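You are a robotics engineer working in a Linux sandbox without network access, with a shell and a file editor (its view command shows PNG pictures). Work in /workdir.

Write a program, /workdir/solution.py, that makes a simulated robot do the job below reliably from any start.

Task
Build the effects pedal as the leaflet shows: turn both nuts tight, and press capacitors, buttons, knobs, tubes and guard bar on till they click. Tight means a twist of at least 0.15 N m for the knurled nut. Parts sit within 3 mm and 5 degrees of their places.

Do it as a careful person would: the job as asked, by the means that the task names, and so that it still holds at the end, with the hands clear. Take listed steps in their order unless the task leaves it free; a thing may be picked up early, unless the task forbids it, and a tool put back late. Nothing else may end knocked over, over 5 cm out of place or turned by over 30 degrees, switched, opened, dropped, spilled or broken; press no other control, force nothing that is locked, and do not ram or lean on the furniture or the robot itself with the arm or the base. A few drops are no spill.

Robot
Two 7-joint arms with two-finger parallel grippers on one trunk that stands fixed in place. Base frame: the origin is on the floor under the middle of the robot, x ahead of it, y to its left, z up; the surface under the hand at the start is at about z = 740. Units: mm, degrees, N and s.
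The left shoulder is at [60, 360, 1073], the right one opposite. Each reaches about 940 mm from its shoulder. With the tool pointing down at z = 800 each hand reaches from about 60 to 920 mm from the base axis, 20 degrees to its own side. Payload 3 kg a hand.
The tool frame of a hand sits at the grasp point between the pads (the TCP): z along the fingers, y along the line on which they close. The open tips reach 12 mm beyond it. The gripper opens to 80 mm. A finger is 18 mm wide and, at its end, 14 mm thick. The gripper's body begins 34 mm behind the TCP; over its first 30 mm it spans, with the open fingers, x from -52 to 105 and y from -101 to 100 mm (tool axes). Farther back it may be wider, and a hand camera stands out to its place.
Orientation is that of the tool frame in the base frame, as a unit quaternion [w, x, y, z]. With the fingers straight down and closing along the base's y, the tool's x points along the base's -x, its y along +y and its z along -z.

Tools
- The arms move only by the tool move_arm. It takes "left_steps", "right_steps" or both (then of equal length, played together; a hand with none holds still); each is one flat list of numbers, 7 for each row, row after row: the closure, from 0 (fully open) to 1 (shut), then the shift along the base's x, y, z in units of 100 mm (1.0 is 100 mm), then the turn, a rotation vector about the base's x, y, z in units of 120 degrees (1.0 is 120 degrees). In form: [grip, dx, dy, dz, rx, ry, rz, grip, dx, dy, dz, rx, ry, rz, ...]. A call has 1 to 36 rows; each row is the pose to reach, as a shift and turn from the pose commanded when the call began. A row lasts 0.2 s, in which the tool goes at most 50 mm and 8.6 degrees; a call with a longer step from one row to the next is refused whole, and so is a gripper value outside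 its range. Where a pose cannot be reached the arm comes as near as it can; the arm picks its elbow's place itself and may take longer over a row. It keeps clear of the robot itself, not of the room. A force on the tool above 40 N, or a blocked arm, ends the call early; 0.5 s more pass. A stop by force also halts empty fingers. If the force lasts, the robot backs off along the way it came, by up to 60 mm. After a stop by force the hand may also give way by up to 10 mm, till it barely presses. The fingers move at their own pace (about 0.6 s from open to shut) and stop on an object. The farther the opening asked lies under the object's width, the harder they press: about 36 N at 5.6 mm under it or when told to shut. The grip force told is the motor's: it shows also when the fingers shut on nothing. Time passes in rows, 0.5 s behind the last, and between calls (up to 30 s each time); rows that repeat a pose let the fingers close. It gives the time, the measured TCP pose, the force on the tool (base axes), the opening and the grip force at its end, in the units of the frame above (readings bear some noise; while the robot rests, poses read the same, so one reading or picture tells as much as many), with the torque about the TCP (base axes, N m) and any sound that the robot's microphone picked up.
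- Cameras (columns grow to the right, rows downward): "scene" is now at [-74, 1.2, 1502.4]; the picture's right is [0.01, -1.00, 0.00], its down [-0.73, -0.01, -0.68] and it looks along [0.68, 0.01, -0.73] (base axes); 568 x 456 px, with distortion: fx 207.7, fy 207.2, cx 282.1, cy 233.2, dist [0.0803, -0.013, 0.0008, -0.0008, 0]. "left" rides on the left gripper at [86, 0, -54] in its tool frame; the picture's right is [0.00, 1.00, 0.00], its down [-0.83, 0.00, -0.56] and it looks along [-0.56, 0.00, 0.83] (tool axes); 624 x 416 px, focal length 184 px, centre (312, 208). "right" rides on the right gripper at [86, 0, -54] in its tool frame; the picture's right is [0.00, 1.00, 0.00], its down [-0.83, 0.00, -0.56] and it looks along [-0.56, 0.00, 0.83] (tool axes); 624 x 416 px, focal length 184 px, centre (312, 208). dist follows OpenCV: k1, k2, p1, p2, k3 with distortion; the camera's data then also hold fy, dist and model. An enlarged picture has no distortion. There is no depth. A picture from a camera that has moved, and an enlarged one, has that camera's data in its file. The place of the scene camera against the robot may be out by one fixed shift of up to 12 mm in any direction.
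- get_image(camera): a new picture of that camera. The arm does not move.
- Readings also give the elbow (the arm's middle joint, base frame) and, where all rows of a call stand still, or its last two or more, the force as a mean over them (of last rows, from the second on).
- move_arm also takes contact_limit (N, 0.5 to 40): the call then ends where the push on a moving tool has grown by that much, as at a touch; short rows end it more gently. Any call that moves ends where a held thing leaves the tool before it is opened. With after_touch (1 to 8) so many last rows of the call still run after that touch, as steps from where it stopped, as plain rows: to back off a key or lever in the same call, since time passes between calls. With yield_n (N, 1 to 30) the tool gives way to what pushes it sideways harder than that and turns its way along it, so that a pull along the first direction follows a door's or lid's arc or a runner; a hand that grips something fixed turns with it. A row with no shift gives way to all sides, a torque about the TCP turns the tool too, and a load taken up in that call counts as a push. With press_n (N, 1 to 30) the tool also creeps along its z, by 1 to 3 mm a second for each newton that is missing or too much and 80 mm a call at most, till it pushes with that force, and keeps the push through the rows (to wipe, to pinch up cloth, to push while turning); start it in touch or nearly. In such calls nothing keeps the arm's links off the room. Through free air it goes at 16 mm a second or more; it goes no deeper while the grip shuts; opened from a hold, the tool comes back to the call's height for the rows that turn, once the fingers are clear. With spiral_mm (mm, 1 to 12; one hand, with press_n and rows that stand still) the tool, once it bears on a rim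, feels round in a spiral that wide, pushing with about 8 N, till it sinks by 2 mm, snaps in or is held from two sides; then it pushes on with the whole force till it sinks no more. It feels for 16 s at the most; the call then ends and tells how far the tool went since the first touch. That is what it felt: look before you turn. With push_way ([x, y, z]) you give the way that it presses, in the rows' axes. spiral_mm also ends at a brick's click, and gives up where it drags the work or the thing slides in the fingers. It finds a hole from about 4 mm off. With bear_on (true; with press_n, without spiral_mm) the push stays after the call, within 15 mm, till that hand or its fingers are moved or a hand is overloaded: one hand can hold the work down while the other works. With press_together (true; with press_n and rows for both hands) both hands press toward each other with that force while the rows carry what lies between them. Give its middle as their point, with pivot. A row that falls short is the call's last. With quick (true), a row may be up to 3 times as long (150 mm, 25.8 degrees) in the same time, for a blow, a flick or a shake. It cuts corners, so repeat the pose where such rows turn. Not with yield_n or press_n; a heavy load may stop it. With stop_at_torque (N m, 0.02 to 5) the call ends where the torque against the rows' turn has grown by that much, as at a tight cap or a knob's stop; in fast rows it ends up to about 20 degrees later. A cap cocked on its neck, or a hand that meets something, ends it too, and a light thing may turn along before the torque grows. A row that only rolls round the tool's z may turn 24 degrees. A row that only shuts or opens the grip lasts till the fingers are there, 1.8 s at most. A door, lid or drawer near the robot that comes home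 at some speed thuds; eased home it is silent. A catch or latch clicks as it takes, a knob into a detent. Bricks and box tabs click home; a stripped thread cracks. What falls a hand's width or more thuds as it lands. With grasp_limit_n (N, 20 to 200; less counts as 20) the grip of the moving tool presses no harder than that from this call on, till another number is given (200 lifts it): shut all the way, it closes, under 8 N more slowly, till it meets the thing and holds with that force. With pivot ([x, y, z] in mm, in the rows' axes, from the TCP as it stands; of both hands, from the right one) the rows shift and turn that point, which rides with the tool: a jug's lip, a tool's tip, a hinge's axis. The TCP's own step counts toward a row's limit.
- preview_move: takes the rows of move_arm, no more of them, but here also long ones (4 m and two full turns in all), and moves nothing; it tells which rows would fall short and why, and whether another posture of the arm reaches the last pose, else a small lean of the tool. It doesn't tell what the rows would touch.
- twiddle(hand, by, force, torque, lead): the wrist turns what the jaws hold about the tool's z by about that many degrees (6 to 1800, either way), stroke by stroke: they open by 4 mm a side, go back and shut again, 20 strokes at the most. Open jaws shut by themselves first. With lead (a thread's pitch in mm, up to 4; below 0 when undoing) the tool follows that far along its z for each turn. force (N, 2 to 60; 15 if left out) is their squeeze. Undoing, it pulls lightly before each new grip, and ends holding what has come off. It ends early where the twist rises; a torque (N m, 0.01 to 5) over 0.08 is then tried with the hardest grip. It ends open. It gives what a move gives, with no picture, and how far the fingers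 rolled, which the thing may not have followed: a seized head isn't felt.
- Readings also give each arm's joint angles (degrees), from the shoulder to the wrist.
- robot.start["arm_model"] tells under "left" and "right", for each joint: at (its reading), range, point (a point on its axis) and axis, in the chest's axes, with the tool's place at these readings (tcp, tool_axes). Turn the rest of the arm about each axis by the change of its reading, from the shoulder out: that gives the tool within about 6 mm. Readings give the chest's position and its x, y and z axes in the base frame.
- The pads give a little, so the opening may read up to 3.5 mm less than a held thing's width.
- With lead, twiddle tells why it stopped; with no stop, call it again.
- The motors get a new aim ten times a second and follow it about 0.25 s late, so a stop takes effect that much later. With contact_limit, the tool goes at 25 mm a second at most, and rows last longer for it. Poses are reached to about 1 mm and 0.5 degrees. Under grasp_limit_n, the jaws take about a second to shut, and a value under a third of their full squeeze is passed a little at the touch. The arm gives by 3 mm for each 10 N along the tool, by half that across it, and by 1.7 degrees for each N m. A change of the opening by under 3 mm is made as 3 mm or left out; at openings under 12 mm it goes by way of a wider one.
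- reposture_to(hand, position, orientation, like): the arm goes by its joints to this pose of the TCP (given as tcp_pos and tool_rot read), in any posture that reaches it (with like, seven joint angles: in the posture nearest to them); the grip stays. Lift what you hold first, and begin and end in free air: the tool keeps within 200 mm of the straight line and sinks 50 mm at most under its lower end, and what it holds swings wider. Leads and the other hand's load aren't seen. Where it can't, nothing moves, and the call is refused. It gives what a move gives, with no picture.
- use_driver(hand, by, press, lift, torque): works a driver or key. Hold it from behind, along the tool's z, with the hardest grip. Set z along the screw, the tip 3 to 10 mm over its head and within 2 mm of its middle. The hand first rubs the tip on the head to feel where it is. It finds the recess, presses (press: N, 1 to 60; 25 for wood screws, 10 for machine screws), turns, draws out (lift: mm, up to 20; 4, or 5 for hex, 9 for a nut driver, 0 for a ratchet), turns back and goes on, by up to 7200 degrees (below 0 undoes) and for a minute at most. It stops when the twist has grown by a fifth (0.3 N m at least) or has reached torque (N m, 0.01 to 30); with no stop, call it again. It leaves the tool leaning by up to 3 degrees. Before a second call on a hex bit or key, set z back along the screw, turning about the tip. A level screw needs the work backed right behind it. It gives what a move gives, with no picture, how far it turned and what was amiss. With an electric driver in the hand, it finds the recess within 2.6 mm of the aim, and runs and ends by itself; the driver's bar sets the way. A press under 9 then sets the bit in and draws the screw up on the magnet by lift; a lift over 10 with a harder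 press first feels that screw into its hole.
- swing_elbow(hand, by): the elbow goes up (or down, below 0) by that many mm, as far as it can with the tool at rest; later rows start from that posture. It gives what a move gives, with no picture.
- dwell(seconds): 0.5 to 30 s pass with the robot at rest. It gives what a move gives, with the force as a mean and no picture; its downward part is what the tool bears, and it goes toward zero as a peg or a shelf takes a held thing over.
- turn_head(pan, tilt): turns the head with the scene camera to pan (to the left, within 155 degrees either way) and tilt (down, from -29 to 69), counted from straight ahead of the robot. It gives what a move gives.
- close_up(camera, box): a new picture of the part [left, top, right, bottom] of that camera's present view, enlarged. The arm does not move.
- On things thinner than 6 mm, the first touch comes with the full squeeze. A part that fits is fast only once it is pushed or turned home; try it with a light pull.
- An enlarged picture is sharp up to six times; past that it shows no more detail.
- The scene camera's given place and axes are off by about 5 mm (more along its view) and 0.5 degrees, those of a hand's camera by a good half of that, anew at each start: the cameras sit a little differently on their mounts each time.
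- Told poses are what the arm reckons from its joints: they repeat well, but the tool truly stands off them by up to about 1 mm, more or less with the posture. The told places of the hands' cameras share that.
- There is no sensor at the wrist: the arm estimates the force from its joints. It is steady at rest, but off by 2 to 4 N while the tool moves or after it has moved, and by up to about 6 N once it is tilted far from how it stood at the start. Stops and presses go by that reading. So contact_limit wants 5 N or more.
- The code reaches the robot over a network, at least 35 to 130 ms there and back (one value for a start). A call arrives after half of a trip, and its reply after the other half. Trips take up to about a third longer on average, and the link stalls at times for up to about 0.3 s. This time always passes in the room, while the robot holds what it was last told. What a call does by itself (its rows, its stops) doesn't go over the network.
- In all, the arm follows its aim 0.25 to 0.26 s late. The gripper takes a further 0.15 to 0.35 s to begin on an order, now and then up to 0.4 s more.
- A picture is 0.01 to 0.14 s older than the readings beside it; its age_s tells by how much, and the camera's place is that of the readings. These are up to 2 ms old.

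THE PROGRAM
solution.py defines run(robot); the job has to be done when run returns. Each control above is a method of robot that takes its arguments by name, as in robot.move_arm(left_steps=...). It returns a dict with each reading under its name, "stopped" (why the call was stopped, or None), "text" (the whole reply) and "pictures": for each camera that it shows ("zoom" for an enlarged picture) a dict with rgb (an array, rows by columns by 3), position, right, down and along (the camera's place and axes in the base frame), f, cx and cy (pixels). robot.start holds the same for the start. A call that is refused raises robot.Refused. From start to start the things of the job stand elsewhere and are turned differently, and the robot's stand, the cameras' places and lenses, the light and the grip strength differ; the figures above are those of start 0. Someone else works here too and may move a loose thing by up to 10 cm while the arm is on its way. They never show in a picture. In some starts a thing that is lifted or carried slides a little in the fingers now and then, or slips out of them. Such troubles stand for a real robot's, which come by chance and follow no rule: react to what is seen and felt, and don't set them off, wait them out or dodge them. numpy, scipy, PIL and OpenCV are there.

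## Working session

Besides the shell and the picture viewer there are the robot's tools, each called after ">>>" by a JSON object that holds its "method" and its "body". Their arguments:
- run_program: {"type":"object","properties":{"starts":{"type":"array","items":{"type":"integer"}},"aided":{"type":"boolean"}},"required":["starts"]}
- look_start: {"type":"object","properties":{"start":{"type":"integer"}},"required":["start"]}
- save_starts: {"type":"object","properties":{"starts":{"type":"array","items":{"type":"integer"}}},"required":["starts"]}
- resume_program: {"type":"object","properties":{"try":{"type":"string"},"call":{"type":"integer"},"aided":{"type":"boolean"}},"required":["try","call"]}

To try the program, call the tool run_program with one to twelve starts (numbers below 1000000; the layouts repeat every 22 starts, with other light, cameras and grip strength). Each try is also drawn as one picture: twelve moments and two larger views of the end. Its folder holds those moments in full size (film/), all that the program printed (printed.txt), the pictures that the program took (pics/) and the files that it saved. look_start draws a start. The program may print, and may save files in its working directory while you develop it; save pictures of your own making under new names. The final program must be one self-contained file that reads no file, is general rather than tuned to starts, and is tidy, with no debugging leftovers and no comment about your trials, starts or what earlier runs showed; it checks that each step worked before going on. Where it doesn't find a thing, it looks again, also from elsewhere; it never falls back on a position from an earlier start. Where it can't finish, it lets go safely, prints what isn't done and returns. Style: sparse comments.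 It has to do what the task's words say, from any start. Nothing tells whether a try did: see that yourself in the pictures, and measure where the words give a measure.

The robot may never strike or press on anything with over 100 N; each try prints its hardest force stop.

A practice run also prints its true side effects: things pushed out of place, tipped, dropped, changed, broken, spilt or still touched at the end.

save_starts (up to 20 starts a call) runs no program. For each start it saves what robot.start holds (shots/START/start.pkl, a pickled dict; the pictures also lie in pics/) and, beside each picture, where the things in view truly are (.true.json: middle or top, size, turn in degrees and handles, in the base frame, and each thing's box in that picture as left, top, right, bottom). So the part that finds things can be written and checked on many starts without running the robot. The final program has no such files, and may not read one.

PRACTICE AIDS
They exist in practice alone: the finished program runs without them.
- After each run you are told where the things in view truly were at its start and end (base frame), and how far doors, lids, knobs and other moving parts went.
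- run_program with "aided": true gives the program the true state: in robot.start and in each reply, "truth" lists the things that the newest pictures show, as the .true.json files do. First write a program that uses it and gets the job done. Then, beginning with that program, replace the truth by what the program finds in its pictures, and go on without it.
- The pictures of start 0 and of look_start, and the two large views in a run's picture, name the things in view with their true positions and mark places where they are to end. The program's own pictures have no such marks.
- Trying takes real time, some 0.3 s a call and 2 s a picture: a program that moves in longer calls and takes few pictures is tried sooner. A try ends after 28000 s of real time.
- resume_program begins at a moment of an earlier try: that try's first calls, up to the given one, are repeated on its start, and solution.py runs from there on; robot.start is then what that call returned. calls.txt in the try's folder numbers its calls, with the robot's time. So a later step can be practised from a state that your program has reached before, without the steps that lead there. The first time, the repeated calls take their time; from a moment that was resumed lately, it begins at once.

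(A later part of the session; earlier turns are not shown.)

```bash
cd /workdir && cat src/40_sight.py
```

```text
# ---------------------------------------------------------------- finding things

TRAY = 9
CELL = 1.5
FAINT, SURE = 0.4, 0.58


class Thing:
    def __init__(self, kind, pose, score=1.0):
        self.kind, self.pose, self.score = kind, pose, score
        self.fixed = kind.name in ("base", "stand", "leaflet", "holder")
        self.inspected = self.carried = self.cleared = False
        self.setbacks = 0

    @property
    def pose(self):
        return self._pose

    @pose.setter
    def pose(self, pose):
        self._pose, self.points = pose, pose @ self.kind.points
        self.bounds = self.points.min(0), self.points.max(0)

    @property
    def sure(self):
        return self.fixed or self.score > SURE

    def distance(self, P):
        return self.kind.distance(self.pose.inv @ P)

    def overlaps(self, other):
        return (norm(self.pose.p - other.pose.p) < self.kind.size + other.kind.size and
                min(other.distance(np.vstack([self.points, self.pose.p])).min(), self.distance(other.points).min()) < -3)


class Bench:
    """The mat on its tray, the table around it, and what is known to be on them."""

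    def __init__(self, middle):
        self.level, self.middle, self.things, self.mistakes = middle[2], middle, [], []
        self.mat, self.half, self.front = Pose(middle), vec(400, 500), -np.inf
        xs, ys = np.arange(-250, 235, CELL), np.arange(-460, 460, CELL)
        self.cells = middle + grid(xs, ys, [0]).reshape(len(xs), len(ys), 3)
        self.bare = np.zeros(self.cells.shape[:2], bool)

    def of(self, kind):
        return [thing for thing in self.things if thing.kind is kind]

    def with_things(self, things):
        bench = copy(self)
        bench.things = list(things)
        return bench

    def inside(self, P):
        """How far within the tray's border."""
        return (self.half - abs((self.mat.inv @ P)[..., :2])).min(-1)

    def floor(self, P, overhang=0):
        return self.level - TRAY * (self.inside(P) < -overhang)

    def support(self, p):
        """The height of the surface under a point."""
        heights = [self.floor(p, 4)]
        for thing in self.things:
            deck, q = thing.kind.deck, thing.pose.inv @ p
            if deck and q[2] > deck.hi[2] and (abs(q[:2]) < deck.hi[:2]).all():
                heights.append((thing.pose @ vec(*q[:2], deck.hi[2]))[2])
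        return max(heights)

    def over_floor(self, P):
        above = P[:, 2] - self.level
        return np.minimum(above + TRAY, np.maximum(above, -self.inside(P)))

    def clearance(self, P, ignore=(), limit=20):
        """The distance of each point from the nearest thing, up to the limit."""
        gap, lo, hi = np.full(len(P), float(limit)), P.min(0) - limit, P.max(0) + limit
        for thing in self.things:
            low, high = thing.bounds
            if thing not in ignore and (low < hi).all() and (high > lo).all():
                near = ((P > low - limit) & (P < high + limit)).all(1)
                if near.any():
                    gap[near] = np.minimum(gap[near], thing.distance(P[near]))
        return gap

    def screened(self, P, eye, own):
        """The share of the points that large things hide from the eye."""
        near = [t for t in self.things if t.kind.big and t not in own and norm(t.pose.p - P[0]) < 300]
        return float(hidden(P, eye, [Placed(solid, t.pose) for t in near for solid in t.kind.opaque], 0).mean())

    def rectangle(self, mask):
        """The pose and half sizes of the smallest rectangle around the cells."""
        centre, size, degrees = cv2.minAreaRect((self.cells[mask] - self.middle)[:, :2].astype(np.float32))
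        return Pose(self.middle + vec(*centre, 0), turn(Z, degrees)), vec(*size) / 2


class View:
    """Pictures from one camera position, laid out on the bench's cells at a height over the mat or over a thing's deck."""

    def __init__(self, pictures, bench, height=10, on=None):
        self.pictures, self.bench, self.eye = pictures, bench, pictures[0].camera.p
        self.ground = (on.pose @ on.kind.deck.hi)[2] if on else bench.level
        self.P = P = bench.cells + (self.ground - bench.level + height) * Z
        self.tints, self.source = np.zeros(P.shape, np.float32), np.full(P.shape[:2], -1)
        best = np.zeros(P.shape[:2])
        if on:
            best[(abs((bench.of(BASE)[0].pose.inv @ P)[..., :2]) > BASE.deck.hi[:2] + 10).any(-1)] = np.inf
        for k, picture in enumerate(pictures):
            uv = picture.project(P)
            merit = np.minimum(np.minimum(uv, vec(picture.width, picture.height) - uv).min(-1), 60) * picture.f
            take = merit > best
            take[take] = picture.shows(P[take])
            self.tints[take], self.source[take], best[take] = picture.tint(P[take]), k, merit[take]
        self.free = (self.source >= 0).astype(np.uint8)

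    def slid(self, P, z):
        """The points, moved along their lines of sight to a level."""
        return self.eye + (P - self.eye) * (z - self.eye[2]) / np.minimum(P[..., 2:] - self.eye[2], -40)

    def blank(self, thing):
        for P in (thing.pose @ solid.points for solid in thing.kind.solids):
            if self.ground == self.bench.level or P[:, 2].max() > self.ground + 1:
                cells = (self.slid(P, self.P[0, 0, 2]) - self.P[0, 0]) / CELL
                hull = cv2.convexHull(np.round(cells[:, 1::-1]).astype(np.int32))
                cv2.fillConvexPoly(self.free, hull, 0)
                cv2.polylines(self.free, [hull], True, 0, 3)

    def peaks(self, cue, radius, count):
        """The cells around which a patch of the cue stands out most."""
        cue = (cue * self.free).astype(np.float32)
        narrow, wide = (cv2.GaussianBlur(cue, (0, 0), k * radius / CELL) for k in (0.7, 1.6))
        response, found = (narrow - 0.8 * wide) * (self.source >= 0), []
        while len(found) < count and response.max() > 0.035:
            found.append(np.unravel_index(response.argmax(), response.shape))
            cv2.circle(response, (int(found[-1][1]), int(found[-1][0])), int(1.8 * radius / CELL), 0, -1)
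        return found

    def sightings(self, kind, count):
        within = self.bench.inside(self.P) > {STAND: 14, BAR: -50}.get(kind, -np.inf)
        cue = kind.cue(self.tints) * within * (self.P[..., 0] > self.bench.front + 8)
        height = {COVER: 30, TRANSFORMER: 20}.get(kind, 10)
        radius = {BAR: 66, TUBE: 16}.get(kind, 30 if kind.patch > 30 else 10)
        found = []
        for cell in self.peaks(cue, kind.patch, count):
            point = self.slid(self.P[cell], self.ground + self.bench.floor(self.P[cell]) - self.bench.level + height)
            around = point + 0.6 * kind.size * grid((-1, 0, 1), (-1, 0, 1), [0])
            shown = [p for p in self.pictures if p.shows(around).any()] if kind.big else []
            thing = locate(kind, point, shown or [self.pictures[self.source[cell]]], self.bench, radius)
            thing.score *= 1 - 0.4 * ramp(-self.bench.inside(thing.pose.p), 50, 110)
            found.append(thing)
        return [thing for thing in found if thing.pose.p[0] > self.bench.front]


def agreement(kind, pose, pictures):
    """How much more the part's place than its surroundings has the part's colour."""
    inside, outside = [], []
    for picture in pictures:
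        spots = pose @ kind.spots
        halo = pose.p + (kind.size + 5) * rim(1, 0, ANY)[:, 0] @ swing(Z, picture.camera.p - pose.p).T
        if kind is BAR:
            halo = pose @ np.vstack([kind.spots * vec(1, 1 + 0.2 * s, 1) + 12 * s * Z for s in SIDES])
        spots, halo = spots[picture.shows(spots)], halo[picture.shows(halo)]
        for P, rates in ((spots, inside), (halo, outside)):
            tints = picture.tint(P)
            if len(halo) > 4:
                tints[:, 2] = picture.light(P) - np.median(picture.light(halo))
            rates += list(kind.cue(tints))
    return np.mean(inside or [0]) - (2 if kind is BAR else 0 if kind.big else 1) * np.mean(outside or [0])


def rated(kind, fit, pictures):
    """The fitted thing with a score. Shiny parts mirror their neighbours, so from close by their edges count most."""
    tint = ramp(agreement(kind, fit.pose, pictures), 0.05, 0.7 if kind is STAND else 0.5)
    shiny = kind is BAR or kind in (TUBE, NUT) and pictures[0].scale(fit.pose.p) > 3.5
    least = 0.7 if shiny else 0.3
    edges = ramp(fit.seen, 0.15, 0.55) * fit.quality / {TUBE: 0.75, BAR: 0.55}.get(kind, 1)
    return Thing(kind, fit.pose, float((least + (1 - least) * tint) * edges))


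def best(things):
    return max(things, key=lambda thing: thing.score)


def tilts(pose, degrees):
    return [pose.nudged(np.r_[0, 0, 0, degrees * heading(a)]) for a in range(0, 360, 60)]


def locate(kind, point, pictures, bench, radius):
    """The thing that best explains the pictures, lying at rest within the radius of the point."""
    step = 5 if kind.patch > 30 else 3 if kind is BAR else 2
    poses = [Pose((*point[:2], bench.support(point) + height), R) for R, height in kind.rests]
    if kind is STAND:
        poses = [pose.shifted(58 * s * pose.R[:, 1]) for pose in poses for s in SIDES]
    poses = sweep(kind, poses, pictures, level_shifts(radius, step), step)
    upright = [pose for pose in poses[3:] if kind.round and pose.axis[2] > 0.9]
    spread = (6, 6, 4, 5, 5, 5) if kind is BOARD else (6, 6, 1, 1, 1, 5) if kind.big else (4, 4, 1.5, 8, 8, 8)
    reaches = (6, 4, 3, 2, 1.2) if step > 2 else (2.5, 1.5, 1)
    return best(rated(kind, Fit(kind, pose, pictures, spread, reaches), pictures) for pose in poses[:3] + upright)


def flipped(pose):
    return pose @ Pose(R=turn(X, 180))


def resting(kind, R):
    """The nearest attitude in which the part lies flat, and the height of its origin then."""
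    ups = [(s * rest[2], height) for rest, height in kind.rests for s in SIDES]
    if kind.round:
        ups = [(np.sign(R[2, 2]) * Z, kind.half), (unit(R[2] * vec(1, 1, 0)), kind.radius)]
    up, height = max(ups, key=lambda rest: R[2] @ rest[0])
    return swing(R @ up, Z) @ R, height


def at_rest(kind, pose, bench):
    R, height = resting(kind, pose.R)
    return Pose((*pose.p[:2], bench.support(pose.p) + height), R)


def lies_flat(thing, bench, degrees=3):
    return norm(thing.pose.gap(at_rest(thing.kind, thing.pose, bench))[3:]) < degrees


def refine(thing, pictures, bench, radius=8):
    """The thing as close pictures show it: flat on the bench, unless a tilt explains them clearly better."""
    kind = thing.kind

    def fitted(pose, spread, reaches=(2.5, 1.5, 0.9, 0.6)):
        return rated(kind, Fit(kind, pose, pictures, spread, (*reaches, 0.8, 0.6)), pictures)

    free, level = (5, 5, 5, 15, 15, 15), (4, 4, 0.4, 1, 1, 8)
    starts = sweep(kind, [thing.pose], pictures, level_shifts(radius, 2), 2)
    if thing.inspected:
        spread = (3, 3, 0.5, 1, 1, 3) if lies_flat(thing, bench) else (3, 3, 1.5, 3, 3, 3)
        return best(fitted(pose, spread) for pose in [thing.pose] + starts)
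    if not kind.big:
        starts.append(locate(kind, thing.pose.p, pictures, bench, radius).pose)
    loose = best(fitted(pose, free) for pose in starts)
    if kind is BOARD:
        return loose
    flat = best(fitted(at_rest(kind, pose, bench), level) for pose in starts + [loose.pose])
    others = [t for t in bench.things if norm(t.pose.p - thing.pose.p) > 5]
    propped = abs(bench.inside(flat.pose.p)) < kind.size or any(t.distance(flat.points).min() < 1 for t in others)
    if not kind.big and (propped or flat.score < 0.6):
        loose = best([loose] + [fitted(pose, free, (3, 2, 1.3, 0.9)) for pose in tilts(loose.pose, 22)])
    return loose if loose.score > flat.score + (0.04 if propped and not lies_flat(loose, bench, 6) else 0.2) else flat


def tube_marks(pose, picture):
    """The higher, the better a light cap at the pose's top and a dark band between pins at its foot match the picture."""
    out = unit((pose.inv @ picture.camera.p) * vec(1, 1, 0))
    around = vec(*[turn(Z, a) @ out for a in range(-48, 49, 3)])

    def patch(r, lo, hi):
        return picture.light(pose @ (r * around + np.arange(lo, hi + 0.1, 0.5)[:, None, None] * Z))

    def banding(light):
        return abs(light[3:] - light[:-3]).mean()

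    cap, band, pins = patch(7.5, 17, 25), patch(6.4, -22.5, -19.5), [patch(6, -18, -15), patch(6, -26.5, -24)]
    return (cap.mean() - 2.6 * band.mean() + 0.8 * sum(light.mean() for light in pins)
            + 2 * (banding(patch(6.2, -25, -17)) - banding(cap)))


def right_way_round(thing, pictures):
    """The part's pose with z toward its top, and how clearly the pictures tell the ends apart."""
    poses = thing.pose, flipped(thing.pose)
    if thing.kind is TUBE:
        fits = [Fit(TUBE, pose, pictures, (4, 4, 0.4, 1, 1, 4), (2.5, 1.5, 0.9, 0.6)) for pose in poses]
        scores = [sum(6 * fit.quality + tube_marks(fit.pose, picture) for picture in pictures) for fit in fits]
        poses, marks = (thing.pose, fits[1].pose), (scores[0] - scores[1]) / 4
    elif thing.kind in (NUT, TRANSFORMER):
        marks = np.sign(thing.pose.axis[2])
    else:
        marks = sum(top_marks(thing, picture) for picture in pictures) if thing.kind.round else 1
    return poses[int(marks < 0)], abs(marks)


def top_marks(thing, picture):
    """Above zero if the end that the picture shows says that the part's z points to its top.
    A capacitor's foot is blue; that of a button or knob has a hole, which doesn't show in deep shade."""
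    kind, pose = thing.kind, thing.pose
    end = np.sign((picture.camera.p - pose.p) @ pose.axis)
    inner, outer = (pose @ np.concatenate([rim(0.36 * kind.radius + s * d, end * kind.half, ANY, n=48)[:, 0]
                                           for d in (1, 1.6, 2.2)]) for s in SIDES)
    facing = end * unit(picture.camera.p - inner[0]) @ pose.axis
    if picture.shows(inner).mean() < 0.9:
        return 0.0
    if kind is CAPACITOR:
        foot, lit = kind.cue(picture.tint(inner)).mean(), 1
    else:
        light = picture.light(outer).mean()
        foot, lit = ramp(light - picture.light(inner).mean(), 0.1, 0.28), ramp(light, 1.7, 2.6)
    return float(end * ramp(facing, 0.15, 0.45) * ((1 - foot) * lit - foot))


def aligned(kind, pose, reference):
    """Of the poses that look like this one, the nearest to the reference."""
    if kind.round:
        sign = 1 if kind is TUBE else np.sign(pose.axis @ reference.axis)
        return Pose(pose.p, swing(reference.axis, sign * pose.axis) @ reference.R)
    axes = [X, Y, Z] if kind is TRANSFORMER else [Z] if kind in (STAND, BAR) else []
    return min([pose] + [pose @ Pose(R=turn(axis, 180)) for axis in axes], key=lambda p: norm(p.gap(reference)[3:]))


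def mat_tint(picture, P):
    """The mat is the bluest large area on the table."""
    tints = picture.tint(P[picture.shows(P)]) + picture.mount.cast
    blue = tints[:, 1] - tints[:, 0]
    return np.median(tints[blue > np.percentile(blue, 80) - 0.12], 0) * vec(1, 1, 0)


def patches(mask, least):
    """The connected patches of a mask that cover at least so many square mm."""
    n, labels, stats, _ = cv2.connectedComponentsWithStats(mask.astype(np.uint8))
    return [labels == k for k in range(1, n) if stats[k, cv2.CC_STAT_AREA] * CELL ** 2 >= least]


def find_mat(bench, views):
    """Takes the mat's place, and that of the table's front edge, from views."""
    wood = np.any([(wooden(view.tints) > 0.4) & (view.free > 0) for view in views], 0)
    bench.front = bench.cells[np.argmax(wood.mean(1) > 0.35), 0, 0]
    plain = np.any([(like(view.tints, 0, 0, 0.11) > 0.4) & (view.free > 0) for view in views], 0)
    pieces = patches(cv2.morphologyEx(plain.astype(np.uint8), cv2.MORPH_OPEN, np.ones((5, 5))), 8000)
    if pieces:
        bench.mat, half = bench.rectangle(np.any(pieces, 0))
        bench.half, bench.bare = half + 3.5, np.any(pieces, 0)
        bench.front = min(bench.front, bench.cells[bench.bare][:, 0].min())


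def find_leaflet(bench, pictures):
    poses = [Pose(bench.middle + vec(220, 0, -TRAY), R) for R, _ in LEAFLET.rests]
    pose = sweep(LEAFLET, poses, pictures, grid(np.arange(-72, 73, 8), np.arange(-200, 201, 10), [0]), 8)[0]
    fit = Fit(LEAFLET, pose, pictures, (20, 20, 0.5, 0.1, 0.1, 5), (14, 10, 7, 5))
    return Thing(LEAFLET, fit.pose if fit.quality > 0.4 else Pose(bench.middle + vec(180, 0, -TRAY)), fit.quality)


def find_holders(bench, views):
    """The wooden rails and rings on the mat, as blocks to keep clear of."""
    wood = np.any([(wooden(view.tints) > 0.4) & (view.free > 0) for view in views], 0) & (bench.inside(bench.cells) > 14)
    holders = []
    for patch in patches(cv2.morphologyEx(wood.astype(np.uint8), cv2.MORPH_OPEN, np.ones((2, 2))), 90):
        pose, (a, b) = bench.rectangle(patch)
        solid = Post(max(a, b), (0, 12)) if min(a, b) > 0.8 * max(a, b) else Box((-a, a), (-b, b), (0, 9))
        holders.append(Thing(Kind("holder", [solid], None, None, [], 0, np.hypot(a, b) + 6, []), pose))
    return holders


def stood(stand):
    """The bar's pose in its stand."""
    return stand.pose.shifted(43 * Z)


def holds_bar(stand, pictures):
    fit = Fit(BAR.untoned, stood(stand), pictures, (1, 1, 1, 1, 1, 1))
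    return fit.quality > 0.5 and fit.seen > 0.5


def take_stock(bench, views, wanted):
    """Adds the things that the views show to the bench, up to the wanted number of each kind.
    Those seen but faintly so far have to give way to better ones."""
    def admit(found):
        for thing in sorted(found, key=lambda t: -t.score):
            mistaken = any(kind is thing.kind and norm(p - thing.pose.p) < 8 for kind, p in bench.mistakes)
            solid = [t for t in bench.things if t.kind.cue and (t.kind, thing.kind) != (STAND, BAR)]
            if (thing.score > FAINT and len(bench.of(thing.kind)) < wanted[thing.kind] and not mistaken
                    and not any(thing.overlaps(t) for t in solid)):
                for new in [thing] + [Thing(BAR, stood(thing))] * (thing.kind is STAND):
                    bench.things.append(new)
                    for view in views:
                        view.blank(new)

    def seek(kind):
        lacking = wanted[kind] - len(bench.of(kind))
        if lacking <= 0:
            return []
        found = [thing for view in views for thing in view.sightings(kind, 2 if kind.patch > 30 else lacking + 3)]
        return found + [thing for thing in faint if thing.kind is kind]

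    faint = [thing for thing in bench.things if not thing.sure]
    bench.things = [thing for thing in bench.things if thing.sure]
    for view in views:
        for thing in bench.things:
            view.blank(thing)
    if BAR in wanted:
        admit(Thing(BAR, stood(stand)) for stand in bench.of(STAND) if any(holds_bar(stand, v.pictures) for v in views))
    for kind in wanted:
        if kind.size > 25 and not kind.round and kind is not BAR:
            admit(seek(kind))
    admit([thing for kind in wanted if kind.round and kind not in (NUT, CREAM_KNOB) for thing in seek(kind)])
    admit([thing for kind in wanted if kind in (NUT, CREAM_KNOB) for thing in seek(kind)])
    if BAR in wanted:
        admit(seek(BAR))
```

```bash
cd /workdir && cat src/50_plans.py src/60_moves.py src/05_dev.py
```

```text
# ---------------------------------------------------------------- grasps and plans

HOVER = 42
AWKWARD = 14


class Grasp:
    """The tool's pose in a part's frame, the part's width between the pads, and which way is up in that frame.
    Tipped is how the tool leans when it lets go, if the part is to topple then."""

    def __init__(self, hold, width, cost, gaps=(10, 5), up=Z):
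        self.hold, self.width, self.cost, self.gaps, self.up = hold, width, cost, gaps, up
        self.tipped, self.in_holes = None, False
        self.least = width - 4.5

    def way_out(self, tool):
        return -tool.axis if self.in_holes else rise(tool)


class Seat:
    """A part's place on its host. The part first meets the host at entry above that place, and is past every rim at play.
    It finds its way in from up to catch aside. The camera takes it for farther off in the hand than it is, by bias."""

    def __init__(self, kind, host, place, entry, play, catch=1.2, bias=0.7):
        self.kind, self.host, self.place = kind, host, Pose(place)
        self.entry, self.play, self.catch, self.bias = entry, play, catch, bias
        self.snaps = kind not in (BOARD, TRANSFORMER, COVER, NUT)
        self.thing, self.done, self.tries = None, False, 0


def leaflet_steps():
    steps = [(BOARD, BASE, [(26, 0, 18.4)], 9, 1.6, 1.2, 0),
             (TRANSFORMER, BASE, [(-34, 0, 23.5)], 7, 2.7, 1.2, 0),
             (CAPACITOR, BOARD, [(14, 53 * s, 12) for s in SIDES], 5, 2.9, 0.6, 1.1),
             (COVER, BASE, [(0, 0, 6.3)], 62, 2.7, 1.2, 0),
             (NUT, BASE, [(*at, 52.8) for at in SWITCHES], 20, 8.5),
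             (BUTTON, BASE, [(*at, 68.5) for at in SWITCHES], 7, 4),
             (CREAM_KNOB, BOARD, [(-19, 44, 40)], 11, 4.5),
             (YELLOW_KNOB, BOARD, [(-19, 0, 40)], 11, 4.5),
             (TEAL_KNOB, BOARD, [(-19, -44, 40)], 11, 4.5),
             (TUBE, BOARD, [(14, 24 * s, 42) for s in SIDES], 15, 3.5),
             (BAR, COVER, [(40, 0, 78)], 8, 4.2, 2.4, 0)]
    return [Seat(kind, host, place, *fit) for kind, host, places, *fit in steps for place in places]


def pad_reach(R, direction):
    """How far the pads stand out from the TCP in a direction."""
    P = finger_points(0)
    return float(((P[P[:, 2] > -8] * vec(1, 0, 1)) @ R.T @ direction).max())


def from_above(point, width, yaw, lean, cost, gaps=(10, 5)):
    """A grasp from a part's top whose lowest pad corner is level with the point."""
    R = turn(Z, yaw) @ turn(Y, lean) @ DOWN
    return Grasp(Pose(vec(*point) + pad_reach(R, -Z) * Z, R), width, cost + abs(lean) / 10, gaps)


def from_side(kind, R, cost, offset=(0, 0, 0)):
    """A grasp of a round part that lies with its x down. One that is askew may turn the part square."""
    along, length, diameter = abs(R[2, 1]), 2 * kind.half + 3 * (kind is TUBE), 2 * kind.radius
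    across = np.sqrt(1 - min(along, 1) ** 2)
    width = (diameter + 2 * PAD * along) / across if kind is TUBE and along < 0.9 else length * along + diameter * across
    grasp = Grasp(Pose(vec(*offset) + (kind.radius - 1.6 - pad_reach(R, X)) * X, R), width, cost, up=-X)
    if min(along, across) > 0.1:
        grasp.least = min(length, diameter) - 4.5
    return grasp


def by_rods(places, leans):
    """Grasps of the bar as it lies with its x down, at places given as y, z and yaw."""
    return [Grasp(Pose(vec(depth - pad_reach(R, X), y, z), R), 8, abs(lean) / 8 + (7 - depth) / 2, (16, 8), -X)
            for y, z, yaw in places for lean in leans for depth in (7, 4.5, 2.6)
            for R in [turn(X, yaw) @ SIDEWAYS @ turn(Y, lean)]]


def through_holes(yaw, lean):
    """The cover, by the web between the holes for the tubes."""
    R = turn(Z, yaw) @ turn(Y, lean) @ DOWN
    grasp = Grasp(Pose(vec(40, 0, 40.5) - 6 * R[:, 2], R), 30, abs(lean) / 4, [4])
    grasp.in_holes = True
    return grasp


SIDEWAYS = np.array([-Z, Y, X]).T


def over_bar(lean, cost):
    R = turn(Y, lean) @ downward(90)
    grasp = Grasp(Pose(19 * Z - 3 * R[:, 2], R), 8, cost, [14])
    grasp.tipped = turn(X, 30 if R[0, 2] > 0 else -30)
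    return grasp


@cache
def taking_grasps(kind):
    """For the top of a part that the other hand holds out."""
    if kind is BAR:
        return seating_grasps(kind)[:3]
    return [from_above((0, 0, 1), 2 * kind.radius, 0, lean, 0) for lean in ([0] if kind is NUT else [0, 10, 20])]


@cache
def giving_grasps(kind):
    """For the lower half of a lying part."""
    if kind is BAR:
        return by_rods([(58 * s, -8, 0) for s in SIDES], (0, -12, 12))
    return [from_side(kind, R, lean / 8, (0, 0, -1 - pad_reach(R, Z)))
            for lean in (0, 12) for R in [SIDEWAYS @ turn(Y, -lean)]]


@cache
def seating_grasps(kind):
    leans = (0, -10, 10, -20, 20, -30, 30)
    if kind is BOARD:
        return [from_above((14, 0, 8.5), 70, yaw, lean, 0) for yaw in (0, 180) for lean in leans]
    if kind is COVER:
        return [through_holes(180, lean) for lean in (0, -8, 8, -16, 16)]
    if kind is TRANSFORMER:
        return [from_above((0, 0, z), width, yaw, lean, z / 4) for width, yaw in ((30, 90), (40, 0))
                for z in (0, 3, 5) for lean in leans]
    if kind is BAR:
        return [over_bar(lean, abs(lean) / 10) for lean in leans]
    feet = {CAPACITOR: (7.5, 11), NUT: (1.6, 3), BUTTON: (2.5, 5), TUBE: [28]}.get(kind, (3, 6))
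    return [from_above((0, 0, foot - kind.half), 2 * kind.radius, 0, lean, (foot - feet[0]) / 3)
            for foot in feet for lean in ([0] if kind is NUT else leans)]


@cache
def pressing_grasps(kind):
    """The shut fingertips on a part's top."""
    top = kind.points[:, 2].max() + 1.5
    return [from_above((0, 0, top), 0, 90, lean, 0, [0]) for lean in (0, -10, 10, -20, 20, -30, 30)]


@cache
def fetching_grasps(kind):
    """Every grasp that serves to carry a part elsewhere."""
    leans, offsets = (0, -12, 12, -24, 24, -34, 34, -44, 44), (0, -5, 5)
    if kind is TRANSFORMER:
        return [from_above(x * heading(yaw) + z * Z, width, yaw, lean, (z + 6 + abs(x)) / 3)
                for width, yaw in ((30, 90), (40, 0)) for z in (-6, 0, 4) for lean in leans for x in offsets]
    if kind is COVER:
        return seating_grasps(kind) + [through_holes(0, lean) for lean in (0, -8, 8)]
    if kind is BAR:
        places = [(58 * s, -8, yaw) for s in SIDES for yaw in (0, 180)] + list(grid((0, -32, 32), [19], (90, 270)))
        return [over_bar(lean, 6 - abs(lean) / 10) for lean in (-42, -30, -18, 18, 30, 42)] + by_rods(places, leans)
    if not kind.round:
        return seating_grasps(kind)
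    upright = [from_above((x, 0, foot - kind.half), 2 * kind.radius, 0, lean, (foot + abs(x)) / 3)
               for foot in (1.6, kind.half) for lean in leans for x in offsets]
    if kind is TUBE:
        sides = [(0, 0, offsets + (-12, 12)), (90, 3, [0])]
        sides += [(s * a, 2 + a / 15, (0, -7, 7)) for a in (15, 30, 45) for s in SIDES]
    else:
        sides = [(0, 0, offsets), (90, 1, offsets)] + [(a, 6 - abs(wrap(a - 45, 90)) / 10, [0]) for a in range(0, 180, 15) if a % 90]
    return upright + [from_side(kind, R, cost + abs(lean) / 10 + abs(x) / 3 + high / 2,
                                vec(-high, 0, x + 1.5) if kind is TUBE else turn(X, yaw) @ vec(-high, 0, x))
                      for side, cost, xs in sides for yaw in (side, side + 180) for lean in leans
                      for x in xs for high in (0, 2.5) for R in [turn(X, yaw) @ SIDEWAYS @ turn(Y, lean)]]


@cache
def righting_grasps(kind):
    """For a part that stands on a wrong face. Taken well aslant, it can be toppled onto the next one."""
    if kind is TRANSFORMER:
        faces = [(turn(axis, a), yaw + b, height, width, 12) for axis, yaw, height, width in ((Y, 0, 15, 40), (X, 90, 20, 30))
                 for a in (-90, 90) for b in (0, 180)]
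    else:
        faces = [(turn(X, 180), 0, kind.half, 2 * kind.radius, kind.radius)]
    grasps = []
    for up, yaw, height, width, thickness in faces:
        for lean in (44, 0, 20, -20):
            aside = max(0, 12 - thickness) * (lean > 40)
            grasp = from_above(aside * heading(yaw) + (max(-height, height - 22) + 1.6) * Z, width, yaw, lean, 8 * (lean < 40))
            grasp.hold, grasp.up = Pose(R=up.T) @ grasp.hold, up[2]
            grasp.tipped = turn(Y, -27) if lean > 40 else None
            grasps.append(grasp)
    return grasps


def upset(thing):
    z = thing.pose.axis[2]
    return z < -0.6 if thing.kind.round else thing.kind is TRANSFORMER and z < 0.6


def alike(kind, pose):
    """The poses that a part of this kind can't be told from."""
    if kind.round and abs(pose.axis[2]) < 0.95:
        pose = Pose(pose.p, pose.R @ turn(Z, bearing(-pose.R[2])))
    step = 15 if kind.round else 180 if kind in (TRANSFORMER, BAR) else 360
    return [pose @ Pose(R=turn(Z, yaw)) for yaw in range(0, 360, step)]


def rise(tool):
    """The steepest way up between the pads."""
    return unit(Z - tool.R[:, 1] * tool.R[2, 1])


def room(bench, tool, opening, ignore=(), own=None):
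    """By how much the hand is clearer of everything than it has to be, in mm."""
    fingers, body = tool @ finger_points(round(opening)), tool @ BODY
    return min(4 * (bench.over_floor(fingers).min() - 0.8), bench.clearance(fingers, (own, *ignore)).min() - 1.2,
               bench.over_floor(body).min() - 4, bench.clearance(body, ignore).min() - 4)


def finger_room(bench, tool):
    """The same for fingers that open or shut there."""
    return min(room(bench, tool, opening) for opening in (0, 27, 54, 80))


def access(bench, tool, grasp, gaps, ignore=(), own=None):
    """The cost and the opening of coming down to a grasp."""
    best = np.inf, None
    for k, gap in enumerate(gaps):
        least = room(bench, tool, grasp.width + gap, ignore, own)
        for height, extra in ((0, 0), (8, gap), (20, gap), (HOVER, gap)):
            if least > 0:
                least = min(least, room(bench, tool.shifted(height * grasp.way_out(tool)), grasp.width + extra, ignore, own))
        if least > 0:
            best = min(best, (k + 3 * ramp(least, 3, 0), grasp.width + gap))
    return best


class Reach:
    """A way for an arm to have a part in a grasp."""

    def __init__(self, cost, arm, grasp, pose, opening=None):
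        self.cost, self.arm, self.grasp, self.pose, self.opening = cost, arm, grasp, pose, opening
        self.tool = pose @ grasp.hold


def best_reach(bench, choices, poses, gaps=None, ignore=(), own=None):
    """The cheapest reach among (arm, grasp, further cost) choices and the part's poses, or None."""
    options = [Reach(cost + arm.strain(pose @ grasp.hold), arm, grasp, pose)
               for arm, grasp, cost in choices for pose in poses if pose.R[2] @ grasp.hold.axis < -0.6]
    best = None
    for option in sorted(options, key=lambda o: o.cost):
        if option.cost >= (best.cost if best else np.inf):
            break
        cost, option.opening = access(bench, option.tool, option.grasp, gaps or option.grasp.gaps, ignore, own)
        option.cost += cost + option.arm.dread(option.tool)
        if own and np.isfinite(cost):
            eye = option.tool.shifted(HOVER * rise(option.tool)) @ EYE
            option.cost += 6 * bench.screened(option.pose @ own.kind.points, eye, [own])
        if option.cost < (best.cost if best else np.inf):
            best = option
    return best


class Planner:
    """Finds ways from where a part lies to one of some open seats."""

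    def __init__(self, bench, arms, thing, seats):
        self.bench, self.arms, self.thing, self.seats = bench, arms, thing, seats
        self.kind, self.known = thing.kind, {}

    def seating(self, arm, grasp):
        if (arm, grasp) not in self.known:
            poses = [pose for seat in self.seats for pose in alike(self.kind, seat)]
            ignore = [self.thing] + self.bench.of(BOARD) * (self.kind is COVER)
            self.known[arm, grasp] = best_reach(self.bench, [(arm, grasp, grasp.cost)], poses, [4.4], ignore)
        return self.known[arm, grasp]

    def taking(self, arm):
        """The best grasp in which to take the part from the other hand, and its cost.
        Where none gets it to a seat, it can still be stood on the mat and picked anew."""
        detour = np.inf if self.kind in (TUBE, BAR) else AWKWARD
        return min(((grasp, reach.cost if (reach := self.seating(arm, grasp)) else detour + grasp.cost)
                    for grasp in taking_grasps(self.kind)), key=lambda option: option[1])

    def lying(self, pose):
        return (self.kind.round or self.kind is BAR) and abs(pose.axis[2]) < 0.6

    def pick(self, pose):
        """The pick from which the part gets to a seat without being put down."""
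        if self.kind is TRANSFORMER and pose.axis[2] < 0:
            pose = flipped(pose)
        if self.lying(pose):
            choices = [(giver, grasp, grasp.cost + self.taking(taker)[1])
                       for giver, taker in (self.arms, self.arms[::-1]) for grasp in giving_grasps(self.kind)]
        else:
            choices = [(arm, grasp, seating.cost) for arm in self.arms for grasp in seating_grasps(self.kind)
                       if (seating := self.seating(arm, grasp))]
        return best_reach(self.bench, choices, alike(self.kind, pose), own=self.thing)


def fetching(bench, arms, thing):
    grasps = (righting_grasps if upset(thing) else fetching_grasps)(thing.kind)
    choices = [(arm, grasp, grasp.cost) for arm in arms for grasp in grasps]
    return best_reach(bench, choices, alike(thing.kind, thing.pose), own=thing)


def free_spots(bench, thing):
    """Points on bare mat with room for the thing, those that both arms reach well first."""
    bare = cv2.distanceTransform(np.pad(bench.bare, 1).astype(np.uint8), cv2.DIST_L2, 3)[1:-1, 1:-1] * CELL
    P, bare = bench.cells[::10, ::10].reshape(-1, 3), bare[::10, ::10].ravel()
    radius = thing.kind.size * (0.5 if thing.kind.big else 1)
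    spare = np.minimum(bare - 0.6 * radius, bench.clearance(P + 8 * Z, [thing], 120) - radius)
    cost = np.hypot(0.7 * (P[:, 0] - 540), P[:, 1]) / 50 + 5 * ramp(spare, 35, 5)
    spots = []
    for k in np.argsort(cost):
        if spare[k] > 5 and all(norm(P[k] - p) > 40 for p in spots):
            spots.append(P[k])
    return spots


def putting(bench, arm, grasp, thing, onward=None):
    """Where the arm can put down a part that it has in a grasp; best where onward(pose) finds a cheap next pick."""
    kind, found, topples = thing.kind, [], grasp.tipped is not None
    held = grasp.tipped @ DOWN @ grasp.hold.R.T if topples else swing(grasp.up, Z)
    flat, height = resting(kind, held)
    lift = 1.5 - (np.vstack([kind.points, grasp.hold @ finger_points(round(grasp.width) + 8)]) @ held[2]).min()
    for k, spot in enumerate(free_spots(bench, thing)[:25]):
        for yaw in range(0, 360, 45):
            rest = Pose(spot + height * Z, turn(Z, yaw) @ flat)
            there = Pose(spot + lift * Z, turn(Z, yaw) @ held) if topples else rest
            if bench.clearance(rest @ kind.points, [thing]).min() > 4:
                reach = best_reach(bench, [(arm, grasp, k / 3)], [there], [4 if grasp.in_holes else 6], [thing])
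                following = reach and (onward(rest) if onward else reach)
                if following:
                    reach.cost += following.cost
                    found.append(reach)
        if len(found) > 5:
            break
    return min(found, key=lambda reach: reach.cost, default=None)


# ---------------------------------------------------------------- getting about

TABLE = 740


class Mover:
    """Takes the hands through free air."""

    def __init__(self, robot):
        self.rig = Rig(robot)
        self.arms = self.rig.arms
        self.bench = Bench(vec(600, 0, TABLE + TRAY))

    def leeway(self, arm, tool):
        """By how much the hand and its load would be clear of the bench and the other hand."""
        bench, other = self.bench, self.rig.other(arm)
        opening = arm.width if arm.load else arm.opening
        P = tool @ np.vstack([BODY, finger_points(round(opening))])
        least = room(bench, tool, opening, [arm.load])
        if arm.load:
            load = tool @ arm.in_hand @ arm.load.kind.points
            least = min(least, bench.over_floor(load).min(), bench.clearance(load, [arm.load]).min())
            P = np.vstack([P, load])
        if norm(other.pose.p - tool.p) < 420:
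            P = other.pose.inv @ P
            least = min(least, *(solid.distance(P).min() - 10 for solid in hand_solids(other.width) + wrist_solids()))
        return least

    def routes(self, arm, goal):
        start, level = arm.pose, self.bench.level
        yield [goal]
        for back in (0, 70, 150):
            for height in (0, 120, 170, 240):
                top = max(start.p[2], goal.p[2], level + height)
                a, b = (Pose((*pose.p[:2], top), pose.R) for pose in (start, goal))
                yield [a, b, goal] if not back else [a, a.shifted(-back * X), b.shifted(-back * X), b, goal]
                if back:
                    yield [a, arm.between(a, b, [0.5])[0].shifted(back * (X if a.p[0] + b.p[0] < 800 else -X)), b, goal]

    def route(self, arm, goal):
        enough = min(14, self.leeway(arm, arm.pose) - 0.5, self.leeway(arm, goal) - 0.5)
        best = -np.inf, None
        for stops in self.routes(arm, goal):
            least, path = np.inf, arm.path(stops, 14)
            for pose in path:
                ends = min(norm(pose.p - arm.pose.p), norm(pose.p - goal.p))
                least = min(least, self.leeway(arm, pose) - max(enough, min(ends / 5, 14)),
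                            (arm.slack(pose) + 5) / 5, (520 - arm.slack(pose)) / 5)
                if least <= best[0]:
                    break
            best = max(best, (least, stops), key=lambda option: option[0])
            if least >= 0:
                break
        if best[0] < 0: log('tight route', best[0], enough)  #DEV
        return best[1]

    def reached(self, arm, goal):
        if arm.move(*self.route(arm, goal), step=32 if arm.load else 45):
            return True
        if "force" in (self.rig.state["stopped"] or ""):
            raise Lost(f"the {arm.name} hand met something on its way")
        return norm(arm.pose.p - goal.p) < 30 and arm.move(goal, step=20)

    def free_fingers(self, arm):
        """Lifts an empty hand, its fingers still, till they have room to open or shut."""
        opening, arm.opening = arm.opening, arm.width
        poses = [arm.pose.shifted(height * rise(arm.pose)) for height in range(0, 100, 15)]
        pose = next((pose for pose in poses if finger_room(self.bench, pose) > 3), poses[0])
        if pose is not poses[0]:
            arm.move(pose, step=15)
        arm.opening = opening

    def travel(self, arm, goal):
        if not arm.load and abs(arm.opening - arm.width) > 3:
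            self.free_fingers(arm)
        if self.reached(arm, goal):
            return
        if abs(arm.wound) > 150:
            arm.move(arm.pose @ Pose(R=turn(Z, 25 * np.sign(arm.wound))))
        if arm.twisted:
            self.park(arm)
        if self.reached(arm, goal):
            return
        arm.failures.append(goal)
        raise Trouble(f"the {arm.name} arm did not get to its place")

    def park(self, arm):
        if not arm.parked:
            goal = Pose((550, arm.side * 560, self.bench.level + 220), downward(0))
            arm.move(*self.route(arm, goal))
            if arm.twisted and norm(arm.pose.p - goal.p) < 150:
                arm.untwist()
                arm.move(goal)
            arm.parked = norm(arm.pose.p - goal.p) < 50

    def go(self, arm, goal):
        self.park(self.rig.other(arm))
        self.travel(arm, goal)

    def vantage(self, points, distance, sides=None, own=(), arms=None):
        """An arm and a pose from which its camera sees the points well; from one of some sides, if they are given."""
        centre, options = points.mean(0), []
        for arm in arms or self.arms:
            for side in range(0, 360, 20):
                off = min((abs(wrap(side - wanted)) for wanted in sides), default=0) if sides else 0
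                for slope, scale in grid((42, 55, 70), (1, 1.25, 1.6)):
                    eye = centre + scale * distance * turn(heading(side - 90), slope) @ heading(side)
                    for lean in (0, 15):
                        R = turn(heading(side + 90), lean) @ downward(side + 180)
                        tool = Pose(eye - R @ EYE, R)
                        cost = (arm.strain(tool) + off / 12 + 4 * (scale - 1) + abs(slope - (45 if sides else 58)) / 14
                                + 1.5 * arm.parked + norm(tool.p - arm.pose.p) / 400 + lean / 15)
                        options.append((cost, arm, tool, eye))
        best = np.inf, None, None
        for cost, arm, tool, eye in sorted(options, key=lambda option: option[0]):
            if cost >= best[0]:
                break
            if not arm.load and finger_room(self.bench, tool) > 12:
                cost += 12 * self.bench.screened(points, eye, own) + 2 * arm.dread(tool)
                best = min(best, (cost, arm, tool), key=lambda option: option[0])
        if not best[1]:
            raise Trouble("no place to look from")
        return best[1:]

    def view(self, points, distance, margin, sides=None, own=(), arms=None):
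        arm, tool = self.vantage(points, distance, sides, own, arms)
        arm.opening = 80
        self.go(arm, tool)
        return arm.look(points, margin)
import time, pickle, numpy as np
DEV = dict(log=None, n=0, pics=[], tag='', t0=time.time(), truth=None, t=0)
def log(*a):
    if DEV['log'] is None: DEV['log'] = open('log.txt', 'w') if DEV.get('live') else __import__('sys').stdout
    with np.printoptions(precision=1, suppress=True, linewidth=200):
        print(*[round(float(x), 2) if isinstance(x, (float, np.floating)) else x for x in a], file=DEV['log'], flush=True)
def note_call(tool, args, r):
    DEV['n'] += 1
    if r.get('truth'): DEV['truth'] = r['truth']
    DEV['t'] = r.get('t', DEV['t'])
    if tool == 'close_up': return
    h = args.get('hand') or ('left' if 'left_steps' in args else 'right')
    extra = [l[:170] for l in r['text'].split('\n') if not l.startswith(('left_', 'right_', 'chest', 'head', 't:', 'stops so far')) and 'joints allow' not in l]
    opt = {k: v for k, v in args.items() if not k.endswith('steps') and k not in ('hand', 'position', 'orientation', 'like')}
    log(f"  .{DEV['n']} {tool[:4]} {h[0]}", r.get(h + '_tcp_pos'), 'F', r.get(h + '_contact_force'), 'w', r.get(h + '_width'), 'j', [int(v) for v in r.get(h + '_joint angles', [])], opt or '', *extra)
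def note_picture(p, arm):
    p.id = len(DEV['pics'])
    DEV['pics'].append(dict(n=DEV['n'], tag=DEV['tag'], hand=arm.name, tool=(p.tool.p, p.tool.R), cam=(p.mount.pose.p, p.mount.pose.R), cast=p.mount.cast,
        arms=[((a.pose.p, a.pose.R), a.width) for a in arm.rig.arms], truth=DEV['truth'],
        loads=[a.load and (a.load.kind.name, a.in_hand.p.copy(), a.in_hand.R.copy()) for a in arm.rig.arms],
        things=[(t.kind.name, t.pose.p, t.pose.R, t.fixed) for t in DEV['job'].bench.things if t.kind.edges], level=DEV['job'].bench.level))
    DEV['tag'] = ''
    pickle.dump(DEV['pics'], open('index.pkl', 'wb'))
def true_of(name, near):
    ts = [t for t in DEV['truth'] or [] if name.split()[-1] in t['name'] and (name.split()[0] in t['name'])]
    if not ts: return ''
    t = min(ts, key=lambda t: np.linalg.norm(np.array(t['centre']) - near))
    return f"TRUE d {(np.array(t['centre']) - near).round(1)} tilt {t['tilt']} yaw {t['yaw']}"
def dump_bench(job):
    b = job.bench
    pickle.dump(dict(middle=b.middle, mat=(b.mat.p, b.mat.R), half=b.half, bare=np.packbits(b.bare), things=[(t.kind.name, t.pose.p, t.pose.R, t.kind.solids[0].__dict__ if t.kind.name == 'holder' else None) for t in b.things]), open('bench.pkl', 'wb'))
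```

```bash
cd /workdir && cat sl.sh && cat tr.py | head -50 && ls runs/022/ && ls runs/022/* | head -20 && grep -h "^lower" runs/022/*/printed.txt | awk '{print $2}' | sort | uniq -c
```

```text
#!/bin/bash
# run start from to
sed -n "$3,$4p" /workdir/runs/$1_start$2/log.txt | grep -av "^stock" | sed -E 's/stopped in row ([0-9]+) \(\w+ hand\): the force on the tool changed.*/STOP/; s/; the commanded pose.*//; s/ \(the readings.*//; s/ +/ /g; s/, /,/g; s/.contact_limit.: 7/cl/' | cut -c1-${5:-170}
import sys,glob,re
for d in sorted(glob.glob(f'/workdir/runs/{sys.argv[1]}_start*'),key=lambda d:int(d.split('start')[1])):
    out=[]; n=0; pecks={}; kind=None
    for i,l in enumerate(open(d+'/log.txt',errors='ignore')):
        m=re.match(r'\s*\.(\d+) ',l)
        if m:
            n=int(m[1])
            if 'passed its limit' in l: out.append(f'{i+1}:FORCE')
            if 'thud' in l: out.append(f'{i+1}:thud')
            continue
        if l.startswith('lower'):
            k=l.split()[1][:3]; pecks.setdefault(k,[0]); pecks[k][-1]+=1
        if l.startswith('DONE') and l.split()[1][:3] in pecks: pecks[l.split()[1][:3]].append(0)
        if re.match('TROUBLE|BUG|NOT DONE|RETRY|SLID|tight|PRESS HOME|CLEAR|CARRY|refused',l): out.append(f'{i+1}:'+re.sub(r'\s+',' ',l.strip().replace('TROUBLE the ','!'))[:(22 if l.startswith(('CARRY','CLEAR')) else 52)].split('(')[0])
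    print(d.split('/')[-1],'pecks',' '.join(k+':'+','.join(map(str,v[:-1] or v)) for k,v in pecks.items() if max(v)>1)); print('    ',' | '.join(out))ls: cannot access 'runs/022/': No such file or directory
```

```bash
cd /workdir && python tr.py 022 | cut -c1-260
```

```text
022_start34 pecks but:2,1 cre:3 tea:2 tub:27,2
     143:CARRY capacitor  | 767:RETRY | 854:RETRY | 856:!tube does not go into its place | 870:CARRY tube 
022_start35 pecks cap:6,7 cre:3
     17:CLEAR tube [861.1 -56. | 21:CARRY tube  | 35:!tube slipped out of the right hand | 44:CLEAR tube [853.4 -28. | 48:CARRY tube  | 84:!circuit board slipped out of the left hand | 163:CARRY capacitor  | 393:CARRY nut  | 517:NOT DONE nut TRUE d [-0. -0.6 -
022_start36 pecks cap:2,1 gua:6
     91:CARRY capacitor  | 275:!nut slipped out of the left hand | 554:!cream knob slipped out of the right hand | 694:CARRY tube  | 774:CARRY tube  | 867:!guard bar slipped out of the right hand | 892:!fingers met something beside the guard bar | 996:thud | 1
022_start37 pecks cap:1,2
     100:CARRY capacitor  | 178:CARRY capacitor 
022_start38 pecks 
     17:CLEAR button [823.6 38 | 21:CARRY button  | 110:CARRY capacitor  | 190:CARRY capacitor  | 304:!nut is not where it was seen | 613:tight route -0.54 13.78 | 744:CARRY tube 
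022_start39 pecks cap:1,3 cre:4
     17:CLEAR button [796.2 -3 | 22:CARRY button  | 77:!transformer is not where it was seen | 277:CARRY nut 
022_start40 pecks cap:4,28 cre:2
     90:CARRY capacitor  | 383:RETRY | 388:SLID 0.86 0.43 [-3.1 -0.3 1.9 0.1 -5.9 0. ] TRUE d [ | 414:FORCE | 894:CARRY tube  | 985:!guard bar slipped out of the right hand | 1007:!guard bar is not where it was seen | 1023:!guard bar is not where it was seen |
022_start41 pecks cap:1,31 cre:19 tea:4
     58:!transformer is not where it was seen | 160:CARRY capacitor  | 381:RETRY | 815:RETRY | 969:CARRY tube 
022_start42 pecks cap:2,28 tub:1,3
     92:CARRY capacitor  | 374:RETRY | 531:CARRY nut  | 890:CARRY tube 
022_start43 pecks cap:3,1 cre:2 tub:7,1
     87:CARRY capacitor  | 98:thud | 99:!capacitor slipped out of the right hand
022_start54 pecks cap:3,4 cre:4 yel:8 gua:6
     17:CLEAR cream knob [863. | 22:CARRY cream knob  | 111:CARRY capacitor  | 204:CARRY capacitor None t | 208:CARRY guard bar  | 228:CARRY capacitor  | 484:NOT DONE nut TRUE d [-0.5 -0.2 -0.1] tilt 0 yaw 148. | 810:CARRY teal knob  | 1019:SLID 0.67 0.71 [-4.
022_start76 pecks tra:2 cap:3,1 cov:2 but:2,2 yel:8 gua:7
     17:CLEAR cream knob [861. | 22:CARRY cream knob  | 116:CARRY capacitor  | 130:SLID 0.92 0.34 [-1. -0. -0.7 0. 4.8 -0. ] TRUE d [ 0 | 201:CARRY capacitor None t | 205:CARRY guard bar  | 225:CARRY capacitor  | 749:CARRY teal knob  | 957:SLID 0.67 0.72 [-1.5
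```

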